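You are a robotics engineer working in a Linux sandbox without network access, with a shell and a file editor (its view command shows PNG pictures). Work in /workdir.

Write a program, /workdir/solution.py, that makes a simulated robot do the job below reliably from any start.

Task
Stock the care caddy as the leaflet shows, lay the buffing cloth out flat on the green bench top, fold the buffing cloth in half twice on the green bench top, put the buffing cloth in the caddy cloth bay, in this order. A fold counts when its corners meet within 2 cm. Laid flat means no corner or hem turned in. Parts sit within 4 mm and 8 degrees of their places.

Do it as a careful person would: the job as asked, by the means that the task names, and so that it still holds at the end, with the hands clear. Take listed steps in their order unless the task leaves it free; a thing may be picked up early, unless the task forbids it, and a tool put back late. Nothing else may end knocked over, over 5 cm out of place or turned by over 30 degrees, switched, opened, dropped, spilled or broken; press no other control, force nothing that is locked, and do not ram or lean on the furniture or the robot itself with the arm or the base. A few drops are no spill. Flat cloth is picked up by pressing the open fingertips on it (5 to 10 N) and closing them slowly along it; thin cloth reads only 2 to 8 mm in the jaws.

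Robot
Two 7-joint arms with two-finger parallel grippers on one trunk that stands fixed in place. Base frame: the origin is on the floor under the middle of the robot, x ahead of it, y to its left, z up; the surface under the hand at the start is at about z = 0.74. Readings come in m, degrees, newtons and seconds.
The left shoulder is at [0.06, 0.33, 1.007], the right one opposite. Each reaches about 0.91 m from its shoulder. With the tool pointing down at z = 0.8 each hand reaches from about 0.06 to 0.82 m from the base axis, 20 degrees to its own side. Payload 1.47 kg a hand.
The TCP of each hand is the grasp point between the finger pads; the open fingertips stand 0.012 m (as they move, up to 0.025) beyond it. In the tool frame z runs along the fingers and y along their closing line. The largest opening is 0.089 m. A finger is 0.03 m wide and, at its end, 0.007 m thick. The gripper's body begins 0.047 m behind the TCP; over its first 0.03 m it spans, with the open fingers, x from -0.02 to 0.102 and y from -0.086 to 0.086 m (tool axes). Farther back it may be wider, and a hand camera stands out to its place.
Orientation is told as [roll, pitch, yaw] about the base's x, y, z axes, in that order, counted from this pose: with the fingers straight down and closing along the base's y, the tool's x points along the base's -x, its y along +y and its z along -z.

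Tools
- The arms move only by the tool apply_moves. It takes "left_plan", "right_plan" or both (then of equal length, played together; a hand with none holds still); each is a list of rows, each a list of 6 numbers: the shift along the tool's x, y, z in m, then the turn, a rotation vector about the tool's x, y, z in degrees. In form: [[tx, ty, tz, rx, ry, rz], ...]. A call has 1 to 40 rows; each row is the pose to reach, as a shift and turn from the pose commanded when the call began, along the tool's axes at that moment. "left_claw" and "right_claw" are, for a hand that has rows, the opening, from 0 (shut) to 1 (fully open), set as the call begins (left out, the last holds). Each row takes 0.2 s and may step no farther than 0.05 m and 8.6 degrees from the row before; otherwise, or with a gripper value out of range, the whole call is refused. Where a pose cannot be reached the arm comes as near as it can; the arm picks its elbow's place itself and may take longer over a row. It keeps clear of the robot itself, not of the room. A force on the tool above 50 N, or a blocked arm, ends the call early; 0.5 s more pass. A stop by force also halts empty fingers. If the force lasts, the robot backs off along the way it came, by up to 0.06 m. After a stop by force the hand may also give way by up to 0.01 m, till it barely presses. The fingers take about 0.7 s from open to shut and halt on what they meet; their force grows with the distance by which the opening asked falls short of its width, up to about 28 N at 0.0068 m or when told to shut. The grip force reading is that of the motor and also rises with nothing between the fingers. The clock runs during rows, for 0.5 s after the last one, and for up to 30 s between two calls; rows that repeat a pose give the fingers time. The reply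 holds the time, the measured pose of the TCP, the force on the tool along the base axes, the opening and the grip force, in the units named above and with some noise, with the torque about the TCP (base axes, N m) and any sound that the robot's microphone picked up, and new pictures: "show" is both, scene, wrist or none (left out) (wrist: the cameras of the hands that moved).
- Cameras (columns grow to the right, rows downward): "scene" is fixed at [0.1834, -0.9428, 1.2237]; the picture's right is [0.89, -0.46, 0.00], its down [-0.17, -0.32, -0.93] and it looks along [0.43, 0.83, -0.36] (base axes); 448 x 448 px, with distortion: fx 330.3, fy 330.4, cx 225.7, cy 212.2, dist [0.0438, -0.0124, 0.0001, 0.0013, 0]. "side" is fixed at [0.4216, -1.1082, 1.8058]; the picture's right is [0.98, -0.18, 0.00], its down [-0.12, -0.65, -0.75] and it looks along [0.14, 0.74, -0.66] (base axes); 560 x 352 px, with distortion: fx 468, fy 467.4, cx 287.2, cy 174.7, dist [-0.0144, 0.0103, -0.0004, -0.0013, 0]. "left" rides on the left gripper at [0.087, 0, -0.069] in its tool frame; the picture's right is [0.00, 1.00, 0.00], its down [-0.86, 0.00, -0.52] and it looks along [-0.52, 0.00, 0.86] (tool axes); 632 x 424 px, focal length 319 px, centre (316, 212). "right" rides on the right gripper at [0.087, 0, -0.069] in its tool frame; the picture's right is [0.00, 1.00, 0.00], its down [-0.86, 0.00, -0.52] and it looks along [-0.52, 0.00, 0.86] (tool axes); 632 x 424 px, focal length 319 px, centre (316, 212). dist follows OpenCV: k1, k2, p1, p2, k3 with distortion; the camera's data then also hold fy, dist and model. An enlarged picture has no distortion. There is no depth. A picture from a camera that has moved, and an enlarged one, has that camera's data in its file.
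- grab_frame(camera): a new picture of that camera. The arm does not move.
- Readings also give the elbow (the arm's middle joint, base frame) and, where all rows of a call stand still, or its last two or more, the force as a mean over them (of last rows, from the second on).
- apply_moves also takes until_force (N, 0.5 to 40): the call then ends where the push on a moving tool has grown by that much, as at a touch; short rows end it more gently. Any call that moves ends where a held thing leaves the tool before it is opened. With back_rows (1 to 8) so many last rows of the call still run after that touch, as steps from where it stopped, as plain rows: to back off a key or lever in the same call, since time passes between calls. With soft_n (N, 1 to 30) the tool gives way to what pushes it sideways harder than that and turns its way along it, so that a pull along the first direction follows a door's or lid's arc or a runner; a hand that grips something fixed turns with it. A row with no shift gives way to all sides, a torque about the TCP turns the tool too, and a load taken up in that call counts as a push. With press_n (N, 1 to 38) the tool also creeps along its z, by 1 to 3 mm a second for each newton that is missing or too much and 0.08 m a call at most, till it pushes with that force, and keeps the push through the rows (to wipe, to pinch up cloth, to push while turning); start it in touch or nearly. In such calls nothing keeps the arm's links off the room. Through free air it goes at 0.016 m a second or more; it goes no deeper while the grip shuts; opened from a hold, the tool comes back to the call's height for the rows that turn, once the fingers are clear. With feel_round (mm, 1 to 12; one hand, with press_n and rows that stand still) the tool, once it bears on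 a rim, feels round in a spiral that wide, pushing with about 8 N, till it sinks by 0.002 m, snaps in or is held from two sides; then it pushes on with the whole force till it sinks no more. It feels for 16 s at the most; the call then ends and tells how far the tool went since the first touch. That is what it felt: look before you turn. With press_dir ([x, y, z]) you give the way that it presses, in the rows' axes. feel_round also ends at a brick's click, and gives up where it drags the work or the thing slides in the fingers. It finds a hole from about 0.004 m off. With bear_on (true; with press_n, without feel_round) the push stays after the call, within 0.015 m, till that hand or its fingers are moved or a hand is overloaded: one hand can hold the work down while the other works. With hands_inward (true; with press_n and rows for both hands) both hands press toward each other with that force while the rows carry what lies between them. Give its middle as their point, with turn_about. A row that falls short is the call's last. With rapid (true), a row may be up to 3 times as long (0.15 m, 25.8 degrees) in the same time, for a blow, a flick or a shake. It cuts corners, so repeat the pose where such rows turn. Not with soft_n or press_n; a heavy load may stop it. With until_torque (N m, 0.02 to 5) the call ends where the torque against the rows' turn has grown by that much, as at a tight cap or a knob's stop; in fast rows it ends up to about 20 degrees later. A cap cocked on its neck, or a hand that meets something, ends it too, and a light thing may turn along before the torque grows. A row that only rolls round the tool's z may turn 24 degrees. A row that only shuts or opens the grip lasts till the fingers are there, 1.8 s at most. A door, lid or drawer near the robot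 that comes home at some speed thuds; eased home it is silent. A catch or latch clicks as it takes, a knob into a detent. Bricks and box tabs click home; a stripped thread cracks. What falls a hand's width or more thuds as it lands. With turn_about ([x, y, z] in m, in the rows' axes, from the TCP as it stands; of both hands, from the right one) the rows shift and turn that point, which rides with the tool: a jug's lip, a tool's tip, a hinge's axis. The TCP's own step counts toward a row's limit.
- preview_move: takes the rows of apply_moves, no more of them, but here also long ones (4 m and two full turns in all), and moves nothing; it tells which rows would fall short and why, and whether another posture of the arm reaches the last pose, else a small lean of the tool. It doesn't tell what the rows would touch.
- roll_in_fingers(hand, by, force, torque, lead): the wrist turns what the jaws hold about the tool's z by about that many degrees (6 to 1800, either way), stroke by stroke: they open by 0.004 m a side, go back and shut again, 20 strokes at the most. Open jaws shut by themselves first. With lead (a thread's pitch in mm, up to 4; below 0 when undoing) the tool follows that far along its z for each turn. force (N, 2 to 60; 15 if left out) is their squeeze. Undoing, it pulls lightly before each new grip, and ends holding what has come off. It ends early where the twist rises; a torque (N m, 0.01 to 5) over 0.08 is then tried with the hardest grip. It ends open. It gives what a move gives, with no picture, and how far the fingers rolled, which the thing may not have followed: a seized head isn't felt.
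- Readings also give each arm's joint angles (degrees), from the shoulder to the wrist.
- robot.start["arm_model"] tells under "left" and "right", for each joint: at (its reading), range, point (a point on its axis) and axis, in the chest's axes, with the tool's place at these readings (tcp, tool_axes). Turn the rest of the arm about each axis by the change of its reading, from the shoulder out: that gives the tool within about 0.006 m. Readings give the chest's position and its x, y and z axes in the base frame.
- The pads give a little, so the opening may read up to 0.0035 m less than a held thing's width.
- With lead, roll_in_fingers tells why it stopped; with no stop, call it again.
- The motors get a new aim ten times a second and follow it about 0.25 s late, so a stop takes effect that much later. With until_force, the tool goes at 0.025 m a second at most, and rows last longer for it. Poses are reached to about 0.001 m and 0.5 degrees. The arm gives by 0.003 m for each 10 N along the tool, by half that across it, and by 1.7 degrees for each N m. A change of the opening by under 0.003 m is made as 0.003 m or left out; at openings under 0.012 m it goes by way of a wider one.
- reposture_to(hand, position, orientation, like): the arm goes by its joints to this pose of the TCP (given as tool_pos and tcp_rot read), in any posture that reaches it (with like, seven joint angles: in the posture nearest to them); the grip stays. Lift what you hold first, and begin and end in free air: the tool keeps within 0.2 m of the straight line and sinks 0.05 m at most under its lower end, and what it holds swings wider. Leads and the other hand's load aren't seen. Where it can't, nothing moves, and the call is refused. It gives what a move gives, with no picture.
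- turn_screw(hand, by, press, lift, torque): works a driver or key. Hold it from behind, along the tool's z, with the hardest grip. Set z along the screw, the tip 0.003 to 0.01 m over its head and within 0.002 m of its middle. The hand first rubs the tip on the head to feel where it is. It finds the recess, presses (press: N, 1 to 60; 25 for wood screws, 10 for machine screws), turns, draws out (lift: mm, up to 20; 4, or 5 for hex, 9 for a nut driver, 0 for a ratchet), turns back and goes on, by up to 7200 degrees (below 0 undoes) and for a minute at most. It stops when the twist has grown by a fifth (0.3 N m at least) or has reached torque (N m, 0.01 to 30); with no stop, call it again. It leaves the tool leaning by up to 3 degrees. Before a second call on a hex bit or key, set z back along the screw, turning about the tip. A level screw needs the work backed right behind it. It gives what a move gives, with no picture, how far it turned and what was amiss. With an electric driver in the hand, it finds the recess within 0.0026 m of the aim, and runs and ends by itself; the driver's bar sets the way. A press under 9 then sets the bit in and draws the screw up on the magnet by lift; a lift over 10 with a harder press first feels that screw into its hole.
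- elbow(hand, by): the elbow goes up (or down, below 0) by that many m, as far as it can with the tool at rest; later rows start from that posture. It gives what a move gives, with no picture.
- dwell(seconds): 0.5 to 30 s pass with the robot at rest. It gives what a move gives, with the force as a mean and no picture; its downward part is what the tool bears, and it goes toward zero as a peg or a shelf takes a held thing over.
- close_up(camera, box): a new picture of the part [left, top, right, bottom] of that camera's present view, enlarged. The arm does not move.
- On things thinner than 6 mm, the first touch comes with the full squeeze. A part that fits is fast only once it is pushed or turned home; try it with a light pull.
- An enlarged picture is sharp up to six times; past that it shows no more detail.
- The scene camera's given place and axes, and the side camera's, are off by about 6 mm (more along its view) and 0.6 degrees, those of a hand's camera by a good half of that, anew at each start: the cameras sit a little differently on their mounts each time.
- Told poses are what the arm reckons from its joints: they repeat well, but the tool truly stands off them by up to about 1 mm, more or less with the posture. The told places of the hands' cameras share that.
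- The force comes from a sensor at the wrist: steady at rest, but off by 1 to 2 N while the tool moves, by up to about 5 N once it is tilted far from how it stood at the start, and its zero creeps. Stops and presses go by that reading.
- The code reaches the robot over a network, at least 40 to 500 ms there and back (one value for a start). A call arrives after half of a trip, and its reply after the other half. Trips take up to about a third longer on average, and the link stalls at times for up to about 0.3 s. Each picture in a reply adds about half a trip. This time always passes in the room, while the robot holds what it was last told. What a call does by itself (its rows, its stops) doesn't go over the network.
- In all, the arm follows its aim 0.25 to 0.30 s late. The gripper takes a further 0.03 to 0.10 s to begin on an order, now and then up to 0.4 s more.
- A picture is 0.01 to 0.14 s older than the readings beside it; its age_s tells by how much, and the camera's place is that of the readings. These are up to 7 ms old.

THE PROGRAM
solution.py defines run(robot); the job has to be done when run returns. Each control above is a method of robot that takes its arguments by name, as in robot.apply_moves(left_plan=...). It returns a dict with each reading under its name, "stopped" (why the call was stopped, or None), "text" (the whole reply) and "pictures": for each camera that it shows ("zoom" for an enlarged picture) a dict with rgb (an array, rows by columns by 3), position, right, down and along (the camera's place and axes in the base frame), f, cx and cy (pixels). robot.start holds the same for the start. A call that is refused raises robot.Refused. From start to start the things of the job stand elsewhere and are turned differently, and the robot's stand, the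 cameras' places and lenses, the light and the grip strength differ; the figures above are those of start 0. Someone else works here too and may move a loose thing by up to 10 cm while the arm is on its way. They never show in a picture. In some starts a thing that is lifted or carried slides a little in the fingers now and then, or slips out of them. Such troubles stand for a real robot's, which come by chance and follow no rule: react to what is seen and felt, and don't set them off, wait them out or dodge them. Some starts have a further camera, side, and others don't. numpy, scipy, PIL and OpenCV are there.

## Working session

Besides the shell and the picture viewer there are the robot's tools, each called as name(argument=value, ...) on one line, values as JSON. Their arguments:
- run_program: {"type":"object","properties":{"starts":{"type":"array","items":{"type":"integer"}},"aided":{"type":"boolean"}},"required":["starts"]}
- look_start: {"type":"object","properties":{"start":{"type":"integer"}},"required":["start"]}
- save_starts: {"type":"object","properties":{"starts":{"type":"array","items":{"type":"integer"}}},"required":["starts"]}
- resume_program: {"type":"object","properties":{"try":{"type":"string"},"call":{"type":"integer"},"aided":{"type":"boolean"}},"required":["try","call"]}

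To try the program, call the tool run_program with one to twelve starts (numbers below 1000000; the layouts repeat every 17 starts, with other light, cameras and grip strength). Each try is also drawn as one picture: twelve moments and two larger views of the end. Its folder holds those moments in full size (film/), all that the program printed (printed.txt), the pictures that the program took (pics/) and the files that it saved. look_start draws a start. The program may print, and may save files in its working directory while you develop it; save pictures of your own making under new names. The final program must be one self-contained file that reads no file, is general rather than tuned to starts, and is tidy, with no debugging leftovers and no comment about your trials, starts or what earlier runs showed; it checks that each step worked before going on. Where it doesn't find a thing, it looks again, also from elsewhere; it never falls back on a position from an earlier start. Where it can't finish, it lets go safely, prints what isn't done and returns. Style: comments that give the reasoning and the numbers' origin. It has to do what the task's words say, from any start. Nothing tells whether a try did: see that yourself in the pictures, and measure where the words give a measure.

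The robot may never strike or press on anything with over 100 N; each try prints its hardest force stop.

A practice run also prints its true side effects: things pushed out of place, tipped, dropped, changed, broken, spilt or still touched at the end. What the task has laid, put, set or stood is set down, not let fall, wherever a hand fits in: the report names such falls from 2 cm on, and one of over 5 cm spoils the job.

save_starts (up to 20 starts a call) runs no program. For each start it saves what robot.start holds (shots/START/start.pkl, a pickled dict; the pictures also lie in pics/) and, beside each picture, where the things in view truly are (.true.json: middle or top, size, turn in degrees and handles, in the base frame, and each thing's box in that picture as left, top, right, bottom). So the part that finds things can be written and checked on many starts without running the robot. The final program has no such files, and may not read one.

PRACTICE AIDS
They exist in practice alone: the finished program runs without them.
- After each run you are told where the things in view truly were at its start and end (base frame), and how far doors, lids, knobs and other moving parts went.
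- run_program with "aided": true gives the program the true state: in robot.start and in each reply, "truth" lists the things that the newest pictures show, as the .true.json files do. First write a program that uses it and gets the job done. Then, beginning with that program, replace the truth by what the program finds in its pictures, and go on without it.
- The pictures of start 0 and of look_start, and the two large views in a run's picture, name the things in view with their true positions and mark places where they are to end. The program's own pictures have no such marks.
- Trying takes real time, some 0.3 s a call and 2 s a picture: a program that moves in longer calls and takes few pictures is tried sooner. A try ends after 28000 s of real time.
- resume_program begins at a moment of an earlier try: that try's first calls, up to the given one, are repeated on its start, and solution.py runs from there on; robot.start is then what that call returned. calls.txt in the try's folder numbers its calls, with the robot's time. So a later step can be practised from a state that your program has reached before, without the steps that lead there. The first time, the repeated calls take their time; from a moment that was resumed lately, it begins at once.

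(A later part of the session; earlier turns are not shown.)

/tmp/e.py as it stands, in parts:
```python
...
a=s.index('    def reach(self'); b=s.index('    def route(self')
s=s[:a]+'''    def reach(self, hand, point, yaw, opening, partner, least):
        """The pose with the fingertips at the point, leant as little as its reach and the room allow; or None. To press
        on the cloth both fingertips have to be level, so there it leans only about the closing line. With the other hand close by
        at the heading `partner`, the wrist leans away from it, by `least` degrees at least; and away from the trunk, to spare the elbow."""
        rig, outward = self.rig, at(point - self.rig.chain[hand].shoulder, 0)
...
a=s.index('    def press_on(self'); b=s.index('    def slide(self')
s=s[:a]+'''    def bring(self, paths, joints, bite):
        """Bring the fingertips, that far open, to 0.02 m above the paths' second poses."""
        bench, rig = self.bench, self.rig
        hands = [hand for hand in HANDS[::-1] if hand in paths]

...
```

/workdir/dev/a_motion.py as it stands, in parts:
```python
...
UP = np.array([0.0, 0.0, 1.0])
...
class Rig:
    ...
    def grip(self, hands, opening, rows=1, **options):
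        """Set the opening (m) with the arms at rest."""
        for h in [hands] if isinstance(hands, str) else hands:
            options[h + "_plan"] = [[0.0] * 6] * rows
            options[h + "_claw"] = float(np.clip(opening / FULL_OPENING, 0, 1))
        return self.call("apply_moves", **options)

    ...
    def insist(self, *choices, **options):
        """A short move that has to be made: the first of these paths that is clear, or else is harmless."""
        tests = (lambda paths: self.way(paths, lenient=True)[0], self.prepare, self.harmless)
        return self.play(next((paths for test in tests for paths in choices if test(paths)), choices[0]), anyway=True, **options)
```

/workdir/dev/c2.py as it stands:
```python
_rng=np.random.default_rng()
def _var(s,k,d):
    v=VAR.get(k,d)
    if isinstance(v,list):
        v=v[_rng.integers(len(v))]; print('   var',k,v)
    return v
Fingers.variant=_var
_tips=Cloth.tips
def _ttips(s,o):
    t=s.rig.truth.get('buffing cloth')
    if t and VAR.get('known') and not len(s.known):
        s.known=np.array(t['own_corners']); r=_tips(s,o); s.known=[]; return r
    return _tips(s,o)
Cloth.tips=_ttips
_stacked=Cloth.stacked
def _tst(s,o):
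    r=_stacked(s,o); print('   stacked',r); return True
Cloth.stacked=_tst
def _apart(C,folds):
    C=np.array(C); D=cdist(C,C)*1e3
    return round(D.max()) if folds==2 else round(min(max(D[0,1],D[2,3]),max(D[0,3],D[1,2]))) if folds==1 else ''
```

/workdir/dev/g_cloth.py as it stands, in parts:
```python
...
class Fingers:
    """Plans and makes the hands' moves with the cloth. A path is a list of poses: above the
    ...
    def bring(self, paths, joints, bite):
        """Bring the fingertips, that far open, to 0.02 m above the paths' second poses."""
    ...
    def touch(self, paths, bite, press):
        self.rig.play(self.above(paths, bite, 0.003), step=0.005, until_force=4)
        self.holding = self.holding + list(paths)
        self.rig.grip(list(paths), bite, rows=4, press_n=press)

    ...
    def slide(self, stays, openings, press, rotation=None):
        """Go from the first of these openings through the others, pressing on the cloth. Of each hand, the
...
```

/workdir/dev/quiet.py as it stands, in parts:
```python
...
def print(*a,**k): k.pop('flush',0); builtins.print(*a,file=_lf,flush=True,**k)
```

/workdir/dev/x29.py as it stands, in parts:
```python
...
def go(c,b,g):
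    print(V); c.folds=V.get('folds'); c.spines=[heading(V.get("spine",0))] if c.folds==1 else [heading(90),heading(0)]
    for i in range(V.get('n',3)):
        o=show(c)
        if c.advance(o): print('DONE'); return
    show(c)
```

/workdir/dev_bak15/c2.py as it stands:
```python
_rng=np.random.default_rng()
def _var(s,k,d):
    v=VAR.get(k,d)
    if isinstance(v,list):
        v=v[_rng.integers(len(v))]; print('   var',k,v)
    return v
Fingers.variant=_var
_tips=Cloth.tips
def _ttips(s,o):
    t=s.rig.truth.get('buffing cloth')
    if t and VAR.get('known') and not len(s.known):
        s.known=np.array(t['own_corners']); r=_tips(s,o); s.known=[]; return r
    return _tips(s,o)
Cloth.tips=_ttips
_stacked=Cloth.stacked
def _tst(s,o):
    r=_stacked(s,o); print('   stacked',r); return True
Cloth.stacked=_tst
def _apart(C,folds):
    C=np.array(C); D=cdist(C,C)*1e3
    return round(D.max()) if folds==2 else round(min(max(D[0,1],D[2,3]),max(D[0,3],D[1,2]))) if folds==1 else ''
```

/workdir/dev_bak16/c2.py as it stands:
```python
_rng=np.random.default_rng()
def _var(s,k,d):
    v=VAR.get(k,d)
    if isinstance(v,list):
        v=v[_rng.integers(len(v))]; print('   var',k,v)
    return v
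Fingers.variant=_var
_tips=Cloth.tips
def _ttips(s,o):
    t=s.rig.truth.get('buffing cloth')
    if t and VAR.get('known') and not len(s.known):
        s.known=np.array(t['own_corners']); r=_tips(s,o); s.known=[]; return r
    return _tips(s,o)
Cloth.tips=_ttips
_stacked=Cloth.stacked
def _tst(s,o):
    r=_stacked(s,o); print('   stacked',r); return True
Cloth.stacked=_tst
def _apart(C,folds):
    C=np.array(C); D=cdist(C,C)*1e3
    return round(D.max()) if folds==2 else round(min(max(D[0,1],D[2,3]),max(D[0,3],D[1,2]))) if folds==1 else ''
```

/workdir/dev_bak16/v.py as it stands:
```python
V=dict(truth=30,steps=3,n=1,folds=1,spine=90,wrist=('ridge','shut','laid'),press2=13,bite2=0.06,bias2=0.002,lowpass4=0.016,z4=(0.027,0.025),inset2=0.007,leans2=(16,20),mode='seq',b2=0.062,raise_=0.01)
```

```bash
cd /workdir; cat > dev/t_f2.py <<'E'
import sys,glob,re,numpy as np
for d in sorted(sum((glob.glob(f'/workdir/runs/{a}_*') for a in sys.argv[1:]),[])):
    C=None
    for l in open(d+'/log.txt'):
        if 'LOOK' in l and 'truth' in l:
            C=np.array(eval(re.search(r'truth (\[\[.*\]\])',l)[1]),float); k=0
            if 'folds=2' in l: print('      ->',l.split()[-1].strip(),[c.astype(int).tolist() for c in C[np.argsort(C[:,2])]])
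        elif ' ridge ' in l:
            p=np.array(eval(re.search(r'ridge [lr](\[.*?\])',l)[1]),float); h=l.split('ridge ')[1][0]
            o=np.argsort(C[:,0]); near,far=C[o[:2]],C[o[2:]]; near=near[np.argsort(near[:,2])]; far=far[np.argsort(far[:,2])]
            ax=far.mean(0)-near.mean(0); ax[2]=0; ax/=np.linalg.norm(ax); n=np.cross([0,0,1],ax)
            s=f"{d[-11:]} {k} {h} off low {(p-(near[0]+far[0])/2)@ax:5.1f} top {(p-(near[1]+far[1])/2)@ax:5.1f} across {(p-(near[0]+far[0])/2)@n:6.1f} {(p-(near[1]+far[1])/2)@n:6.1f}"; k+=1
        elif ' shut ' in l and C is not None and k: print(s,l.split()[-1])
E
python3 dev/t_f2.py 108 109 110 111 112 113 114
```

```text
108_start75 0 l off low  -3.8 top  -0.3 across  116.4  118.1 w4.6
      -> 44 [[340, 119, 741], [319, 134, 741], [335, 134, 744], [358, 115, 747]]
109_start75 0 l off low  -5.1 top  -1.6 across  126.4  128.0 w4.2
      -> 30 [[345, 126, 741], [336, 128, 741], [320, 142, 742], [336, 128, 749]]
110_start75 1 l off low  -5.1 top  -1.6 across  126.4  128.0 w4.9
      -> 30 [[345, 125, 741], [320, 141, 741], [336, 127, 741], [335, 126, 748]]
111_start75 0 l off low  -9.1 top  -5.6 across  126.3  127.9 w10.3
      -> 90 [[321, 134, 741], [284, 202, 741], [288, 197, 743], [339, 131, 743]]
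112_start75 0 l off low  -4.1 top  -0.6 across  125.4  127.0 w3.4
      -> 41 [[334, 128, 741], [310, 145, 741], [339, 117, 741], [338, 116, 748]]
113_start75 0 l off low  -2.1 top   1.4 across  126.5  128.1 w4.2
113_start75 3 r off low  -0.7 top   2.8 across   20.5   22.1 w5.3
      -> 15 [[345, 127, 741], [333, 136, 741], [335, 134, 743], [335, 132, 749]]
114_start85 0 l off low   3.2 top  -1.3 across  124.5  124.5 w9.6
114_start85 0 l off low   3.6 top  -0.4 across  125.0  125.0 w7.9
114_start85 0 l off low   3.5 top  -0.5 across  123.5  123.1 w3.3
114_start85 1 r off low   2.2 top  -1.8 across   22.4   22.1 w5.0
      -> 24 [[345, 16, 741], [354, 16, 741], [331, 23, 741], [348, 21, 750]]
      -> 20 [[449, -203, 747], [451, -208, 749], [446, -204, 749], [465, -205, 756]]
114_start86 0 l off low  -5.0 top   2.4 across  126.4  128.2 w10.8
114_start86 0 l off low  -6.1 top   0.4 across  124.0  125.5 w10.4
114_start86 0 l off low  -4.5 top   2.0 across  123.1  123.5 w10.8
114_start86 0 l off low  -6.1 top   1.0 across  123.8  125.0 w10.8
114_start87 0 r off low   2.2 top  -1.4 across -110.7 -124.1 w12.0
114_start90 0 l off low   1.4 top   4.8 across  125.2  126.3 w4.0
114_start90 1 r off low  -0.5 top   2.9 across   25.0   26.1 w4.4
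      -> 19 [[345, 77, 741], [362, 69, 741], [347, 72, 742], [354, 66, 746]]
      -> 58 [[451, -159, 747], [448, -157, 748], [460, -165, 751], [439, -112, 760]]
114_start92 0 r off low  -1.7 top   1.7 across -119.5 -121.2 w9.2
114_start92 0 r off low  -3.1 top   0.9 across -116.6 -117.5 w4.9
114_start92 1 l off low  -4.2 top  -0.2 across  -15.6  -16.5 w10.8
114_start92 0 r off low  -2.5 top   1.5 across -113.6 -114.5 w7.6
114_start92 0 r off low  -2.8 top   2.2 across -111.4 -111.6 w4.9
114_start92 1 l off low  -4.8 top   0.3 across  -12.3  -12.5 w4.0
      -> 33 [[339, 274, 741], [355, 278, 746], [356, 279, 752], [326, 265, 753]]
114_start93 0 l off low  -4.0 top  -0.5 across  124.5  129.0 w6.0
114_start93 1 r off low  -3.8 top  -0.3 across   22.5   27.0 w4.0
      -> 26 [[402, 67, 741], [385, 78, 742], [384, 86, 743], [397, 75, 748]]
      -> 22 [[518, -165, 747], [504, -161, 749], [501, -151, 749], [517, -160, 755]]
114_start95 0 l off low  -2.5 top   2.4 across  124.5  127.2 w10.8
114_start95 0 l off low  -2.3 top   2.2 across  125.0  125.6 w4.0
114_start95 1 r off low  -1.0 top   3.5 across   24.0   24.6 w10.4
114_start95 0 l off low  -3.0 top   0.5 across  118.2  118.1 w3.2
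114_start95 1 r off low  -1.9 top   1.6 across   16.1   16.0 w4.0
      -> 32 [[509, 21, 741], [487, 43, 741], [507, 32, 741], [510, 23, 751]]
```

```bash
cd /workdir; cat runs/113_start75/log.txt | cut -c1-220; cat dev/x29.py; cat vv.sh sh1.sh; cat dev/mkres.py; ls runs/113_start75
```

```text
go 11:16:33
{'truth': 30, 'steps': 3, 'n': 1, 'folds': 1, 'spine': 90, 'wrist': ('ridge', 'shut', 'laid'), 'press2': 13, 'bite2': 0.06, 'bias2': 0.002, 'lowpass4': 0.016, 'z4': (0.027, 0.025), 'inset2': 0.007, 'leans2': (16, 20), 'm
#4 t=456 LOOK folds=1 open=0.51 whole=True bay=0 neat=1 sides [149, 298, 148, 295] stray 6 mid [459, 261] truth [[603, 185, 746], [607, 187, 741], [313, 196, 741], [310, 195, 749]] 0.49 0.752 apart 9
#4 t=456 again [1, 1, 16]
#15 t=477 ridge l[462, 318, 744] yaw268 ln16 sw-43 F[0.6, 0.3, 14.4] w35.0
    tc [[604, 193, 746], [607, 195, 741], [314, 210, 741], [311, 210, 749]]
#19 t=487 shut l[460, 318, 745] yaw269 ln16 sw-42 F[0.3, -0.3, 6.6] w4.2
    tc [[597, 212, 746], [601, 214, 741], [320, 222, 741], [317, 222, 749]]
#21 t=488 ridge r[456, 206, 770] yaw89 ln16 sw-0 F[0.1, -0.2, -0.5] w59.7
    tc [[595, 213, 746], [599, 216, 741], [321, 222, 741], [318, 223, 749]]
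#25 t=493 ridge r[458, 211, 740] yaw89 ln17 sw-1 F[0.7, -0.2, 10.3] w62.7
    tc [[595, 217, 746], [599, 219, 741], [326, 219, 741], [324, 219, 747]]
#29 t=498 ridge r[460, 212, 743] yaw89 ln17 sw-1 F[1.5, 0.2, 12.9] w38.0
    tc [[587, 210, 744], [591, 212, 741], [340, 205, 741], [339, 204, 747]]
#33 t=507 shut r[457, 208, 745] yaw89 ln16 sw-1 F[0.3, 0.0, 7.3] w5.3
    tc [[573, 196, 745], [576, 198, 741], [345, 198, 741], [344, 197, 746]]
#36 t=514 laid l[443, 259, 771] yaw270 ln16 sw-50 F[-0.1, -0.8, -0.1] w4.2 r[442, 144, 770] yaw90 ln16 sw2 F[0.1, 0.6, -0.4] w4.9
    tc [[345, 127, 741], [333, 136, 741], [335, 134, 742], [335, 132, 748]]
    tc [[345, 127, 741], [333, 136, 741], [335, 134, 742], [335, 132, 748]]
#48 t=530 LOOK folds=2 open=0.25 whole=True bay=0 neat=1 sides [150, 149, 146, 148] stray 5 mid [409, 201] truth [[345, 127, 741], [333, 136, 741], [335, 134, 743], [335, 132, 749]] 0.25 0.756 apart 15
rt 211 75.39999999999998 11:20:04
SNAP=V.get('snap',()); WRIST=V.get('wrist',()); VAR.update(V)
def tc(c): return np.round(np.array(c.rig.truth['buffing cloth']['own_corners'])*1e3).astype(int).tolist()
_carry=Fingers.carry
def _stepc(c,P,step=0.02):
    if (c.folds or 0)<V.get('steps',9): return _carry(c,P,step)
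    for i in range(len(next(iter(P.values())))):
        _carry(c,{h:[p[i]] for h,p in P.items()},step)
        _snap(c,f'c{i}'); print('  ',i,tc(c),[(np.round(c.fingertip(h)*1e3).tolist(),c.rig.opening(h)) for h in P])
Fingers.carry=_stepc
def go(c,b,g):
    print(V); c.folds=V.get('folds'); c.spines=[heading(V.get("spine",0))] if c.folds==1 else [heading(90),heading(0)]
    for i in range(V.get('n',3)):
        o=show(c)
        if c.advance(o): print('DONE'); return
    show(c)
#!/bin/sh
echo "V=dict($2)" > /workdir/dev/v.py; cd /workdir; ./mk.sh quiet.py r1.py c1.py res.py v.py $1 >/dev/null
#!/bin/sh
# sh1.sh RUN/S : log and one picture with side, top and wrist views
cd /workdir; cut -c1-250 runs/$(echo $1 | sed 's,/,_start,')/log.txt | grep -v "^go\|^rt"; N=280 python3 dev/story.py $1 >/dev/null; O=v/b.png python3 dev/xs.py 4 420x280 $1:w 2>/dev/null
python3 -c "
import cv2,numpy as np
a,b=cv2.imread('v/a.png'),cv2.imread('v/b.png'); W=max(a.shape[1],b.shape[1])
cv2.imwrite('v/a.png',np.vstack([np.pad(x,((0,0),(0,W-x.shape[1]),(0,0))) for x in (a,b)]))"
# mkres.py RUN/S@CALL=fn ... -> dev/res.py : benches as those runs knew them, picked by the clock
exec(open('/workdir/dev/ld.py').read())
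import os
R=[]
for spec in sys.argv[1:]:
    spec,fn=spec.split('='); run,call=spec.split('@'); run=run.replace('/','_start'); n=int(run.split('start')[1]); call=int(call)
    t=float([l for l in open(f'runs/{run}/calls.txt') if l.split()[0]==str(call)][0].split()[1])
    ds=[pickle.load(open(f,'rb')) for f in sorted(glob.glob(f'runs/{run}/p*r.pkl'))]; d=([x for x in ds if x['read']['clock']<=t+1] or ds)[-1]
    g,vs,T=shot(n%17); lf=Leaflet.find(vs); c0=T['care caddy']['centre']; c=d['truth'].get('care caddy') or T['care caddy']
    sp=(d['truth'].get('buffing cloth') or T['buffing cloth'])['centre']
    R.append((t,fn,[c['centre'][0],c['centre'][1],float(np.radians(c['yaw']+90))],c0[0]-0.254,c0[1]+0.667,lf.tolist(),d['mount'].tolist(),'side' in g.robot.start['pictures'],list(sp)))
open('/workdir/dev/res.py','w').write(f'''
RES={R!r}
def run(robot):
    b=Bench.__new__(Bench); g=b.rig=Rig(robot); b.steps=leaflet_steps(); b.parts=sum(b.steps,[])
    t=g.call('dwell',seconds=0.5)['clock']; _,fn,cad,b.front,g.wall_y,lf,mt,g.hasside,sp=min(RES,key=lambda r:abs(r[0]+1-t))
    b.caddy=Caddy(cad); b.leaflet=np.array(lf); g.obstacles=Leaflet.blocks(b.leaflet); g.mount['right']=np.array(mt)
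    for p in b.parts: p.pose=p.seat(b.caddy); p.seated=True
    c=Cloth(b); c.spot=at(sp,BENCH); print(fn,time.strftime('%X'))
    try: globals()[fn](c,b,g)
    except Exception: print(traceback.format_exc()[-900:])
    print('rt',round(time.time()-g.t0),g.now['clock']-t,time.strftime('%X'))
def show(c):
    o=c.look(); c.debug('sides',[],o); return o
''')
print([r[:2] for r in R])
calls.txt
film
film.png
log.txt
p003r.pkl
p004r.pkl
p047r.pkl
p048r.pkl
pics
printed.txt
solution.py
w016_ridge_l.pkl
w020_shut_l.pkl
w022_ridge_r.pkl
w026_ridge_r.pkl
w030_ridge_r.pkl
w034_shut_r.pkl
w037_laid_l.pkl
w038_laid_r.pkl
```

```bash
cd /workdir; O=v/a.png python3 dev/xs.py 3 560x373 113/75:w; cat dev/xs.py
```

```text
# xs.py RUN/S pattern cols size : montage of snapshots
import sys,glob,pickle,os,cv2,numpy as np
ims=[]; cols=int(sys.argv[1]); W,H=map(int,sys.argv[2].split('x'))
for spec in sys.argv[3:]:
    run,pat=spec.split(':')
    for f in sorted(glob.glob(f'/workdir/runs/{run.replace("/","_start")}/{pat}*.pkl'),key=lambda f:os.path.basename(f)[1:4]):
        im=pickle.load(open(f,'rb'))['pic']['rgb'][:,:,::-1]; h,w=im.shape[:2]; k=min(w,int(h*W/H)); im=cv2.resize(np.ascontiguousarray(im[:,(w-k)//2:(w-k)//2+k]),(W,H),interpolation=cv2.INTER_AREA)
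        cv2.putText(im,os.path.basename(f)[1:-4],(4,16),0,0.5,(255,255,255),2); ims.append(im)
while len(ims)%cols: ims.append(ims[0]*0)
cv2.imwrite(os.environ.get('O','/workdir/v/a.png'),np.vstack([np.hstack(ims[k:k+cols]) for k in range(0,len(ims),cols)]))
```

View /workdir/v/a.png

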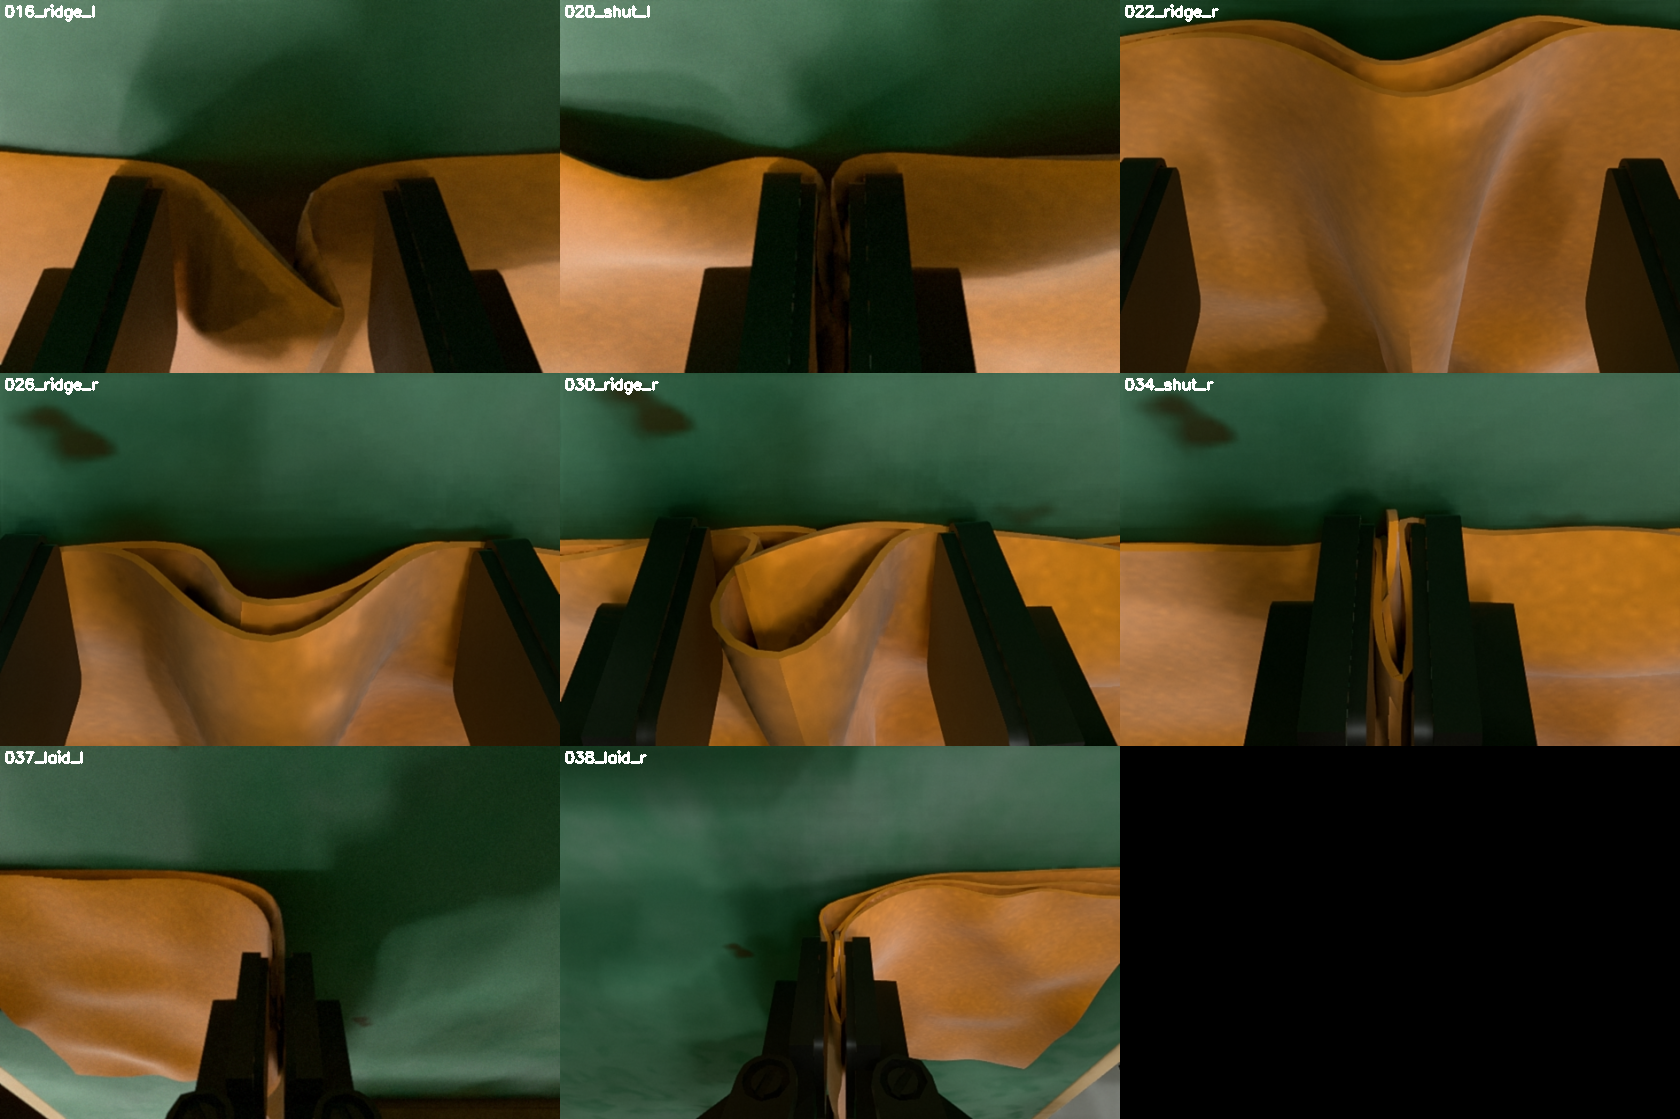

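```bash
cd /workdir; cat > dev/x31.py <<'E'
def _pd(s,paths,joints,spine):
    rig=s.rig; first,second=sorted(paths,key=lambda h:-paths[h][1][0]@spine)
    s.bring(paths,joints,s.WIDE)
    s.touch({first:paths[first]},s.WIDE,s.FIRM)
    s.slide({first:np.zeros(3)},s.WIDE-np.array([0,0.005,0.013,0.025]),s.FIRM)
    s.slide({first:np.zeros(3)},np.linspace(s.WIDE-0.025,0.013,3),6)
    rig.grip(first,0.0,rows=5,press_n=6); s.debug('shut',[first])
    for H in V['lifts']:
        rig.insist({first:[(paths[first][1][0]+H*UP,paths[first][1][1])],second:[(paths[second][1][0]+(H+0.015)*UP,paths[second][1][1])]},step=0.01)
        s.debug('ridge',[second])
    rig.go(second,paths[second][1][0]+(H-V.get('drop',0))*UP,step=0.01,anyway=True); s.debug('ridge',[second])
    for w in V['shuts']:
        rig.grip(second,w,rows=3); s.debug('shut',[second])
    s.holding=[first,second]
    for h,p in paths.items(): pass
    return True
Fingers.pinch_double=_pd
E
./vv.sh "x29.py c2.py x31.py" "truth=30,steps=3,n=1,folds=1,spine=90,wrist=('ridge','shut','laid'),lifts=(0.03,0.06),drop=0.005,shuts=(0.03,0.015,0.007),bias2=0.002"
```

```text
(no output)
```

resume_program(try="107_start75", call=257, aided=true)

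```text
start 75: the program ran to its end; ended at 525 s after 43 calls; force stops 0; side effects: none; picture: runs/115_start75/film.png
truly, at the start (base frame, m): guitar polish bottle middle [0.365, -0.163, 0.796], turned -120.0 degrees; lemon oil bottle middle [0.333, -0.273, 0.789], turned 77.0 degrees; fret paste tin middle [0.32, 0.146, 0.753], turned -50.0 degrees; string cleaner stick middle [0.285, -0.28, 0.78], turned -107.0 degrees; fret eraser middle [0.343, -0.029, 0.754], turned 161.0 degrees; dusting brush middle [0.342, 0.026, 0.79], turned -79.0 degrees; buffing cloth middle [0.458, 0.246, 0.763], its own corners [[0.409, 0.25, 0.741], [0.428, 0.142, 0.741], [0.392, 0.236, 0.796], [0.547, 0.356, 0.741]], 23% lying open; green bench top top [0.678, 0.135, 0.74], turned 90.0 degrees; caddy cloth bay top [0.532, -0.036, 0.746], turned 90.0 degrees; care caddy middle [0.532, -0.102, 0.757], turned -90.0 degrees; care kit leaflet middle [0.841, -0.05, 0.873], turned -89.0 degrees
truly, at the end (base frame, m): guitar polish bottle middle [0.598, -0.23, 0.804], turned -121.0 degrees; lemon oil bottle middle [0.598, -0.162, 0.797], turned 136.0 degrees; fret paste tin middle [0.531, -0.231, 0.775], turned 43.0 degrees; string cleaner stick middle [0.536, -0.161, 0.788], turned 173.0 degrees; fret eraser middle [0.467, -0.229, 0.774], turned 90.0 degrees; dusting brush middle [0.473, -0.16, 0.798], turned -80.0 degrees; buffing cloth middle [0.386, 0.215, 0.744], its own corners [[0.295, 0.172, 0.741], [0.291, 0.181, 0.741], [0.294, 0.184, 0.744], [0.298, 0.177, 0.749]], 26% lying open; green bench top top [0.678, 0.135, 0.74], turned 90.0 degrees; caddy cloth bay top [0.532, -0.036, 0.746], turned 90.0 degrees
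```

```bash
cd /workdir; cat > w.sh <<'E'
#!/bin/sh
cd /workdir; cut -c1-230 runs/$(echo $1 | sed 's,/,_start,')/log.txt | grep -v "^go\|^{"; O=v/a.png python3 dev/xs.py 4 420x280 $1:w
E
chmod +x w.sh; ./w.sh 115/75
```

```text
#4 t=456 LOOK folds=1 open=0.51 whole=True bay=0 neat=1 sides [149, 298, 149, 295] stray 6 mid [459, 261] truth [[603, 185, 746], [607, 187, 741], [313, 196, 741], [310, 195, 749]] 0.49 0.752 apart 9
#4 t=456 again [1, 16]
#16 t=491 shut l[460, 319, 745] yaw269 ln16 sw-42 F[-0.4, -1.0, 7.4] w4.6
    tc [[599, 213, 746], [603, 215, 741], [318, 225, 741], [315, 226, 749]]
#18 t=493 ridge r[456, 209, 789] yaw89 ln16 sw-0 F[0.4, -0.2, -0.4] w60.8
    tc [[592, 219, 746], [596, 221, 741], [321, 226, 741], [318, 226, 749]]
#20 t=495 ridge r[456, 209, 819] yaw89 ln16 sw0 F[0.2, -0.1, -0.3] w60.8
    tc [[575, 225, 746], [579, 227, 741], [345, 230, 741], [342, 231, 749]]
#22 t=496 ridge r[455, 210, 799] yaw89 ln16 sw0 F[0.4, -0.4, 0.0] w60.8
    tc [[575, 225, 746], [579, 227, 741], [345, 230, 741], [342, 231, 749]]
#24 t=498 shut r[455, 210, 799] yaw89 ln16 sw0 F[0.4, -0.5, -0.1] w29.6
    tc [[575, 225, 746], [579, 227, 741], [345, 230, 741], [342, 231, 749]]
#26 t=500 shut r[455, 210, 799] yaw89 ln16 sw0 F[0.4, -0.4, 0.0] w14.8
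    tc [[575, 225, 746], [579, 227, 741], [345, 230, 741], [342, 231, 749]]
#28 t=501 shut r[455, 210, 799] yaw89 ln16 sw0 F[0.5, -0.3, 0.1] w7.2
    tc [[575, 225, 746], [579, 227, 741], [345, 230, 741], [342, 231, 749]]
#31 t=508 laid l[442, 253, 771] yaw270 ln16 sw-50 F[-0.1, 0.0, -0.1] w4.6 r[443, 145, 772] yaw90 ln16 sw2 F[0.2, 0.0, -0.3] w7.2
    tc [[294, 172, 741], [291, 181, 741], [293, 185, 744], [297, 177, 748]]
    tc [[294, 172, 741], [291, 181, 741], [293, 185, 744], [297, 177, 748]]
#43 t=524 LOOK folds=2 open=0.26 whole=True bay=0 neat=1 sides [154, 154, 142, 145] stray 6 mid [390, 216] truth [[295, 172, 741], [291, 181, 741], [294, 184, 744], [298, 177, 749]] 0.26 0.755 apart 12
rt 128 69.60000000000002 12:06:52
```

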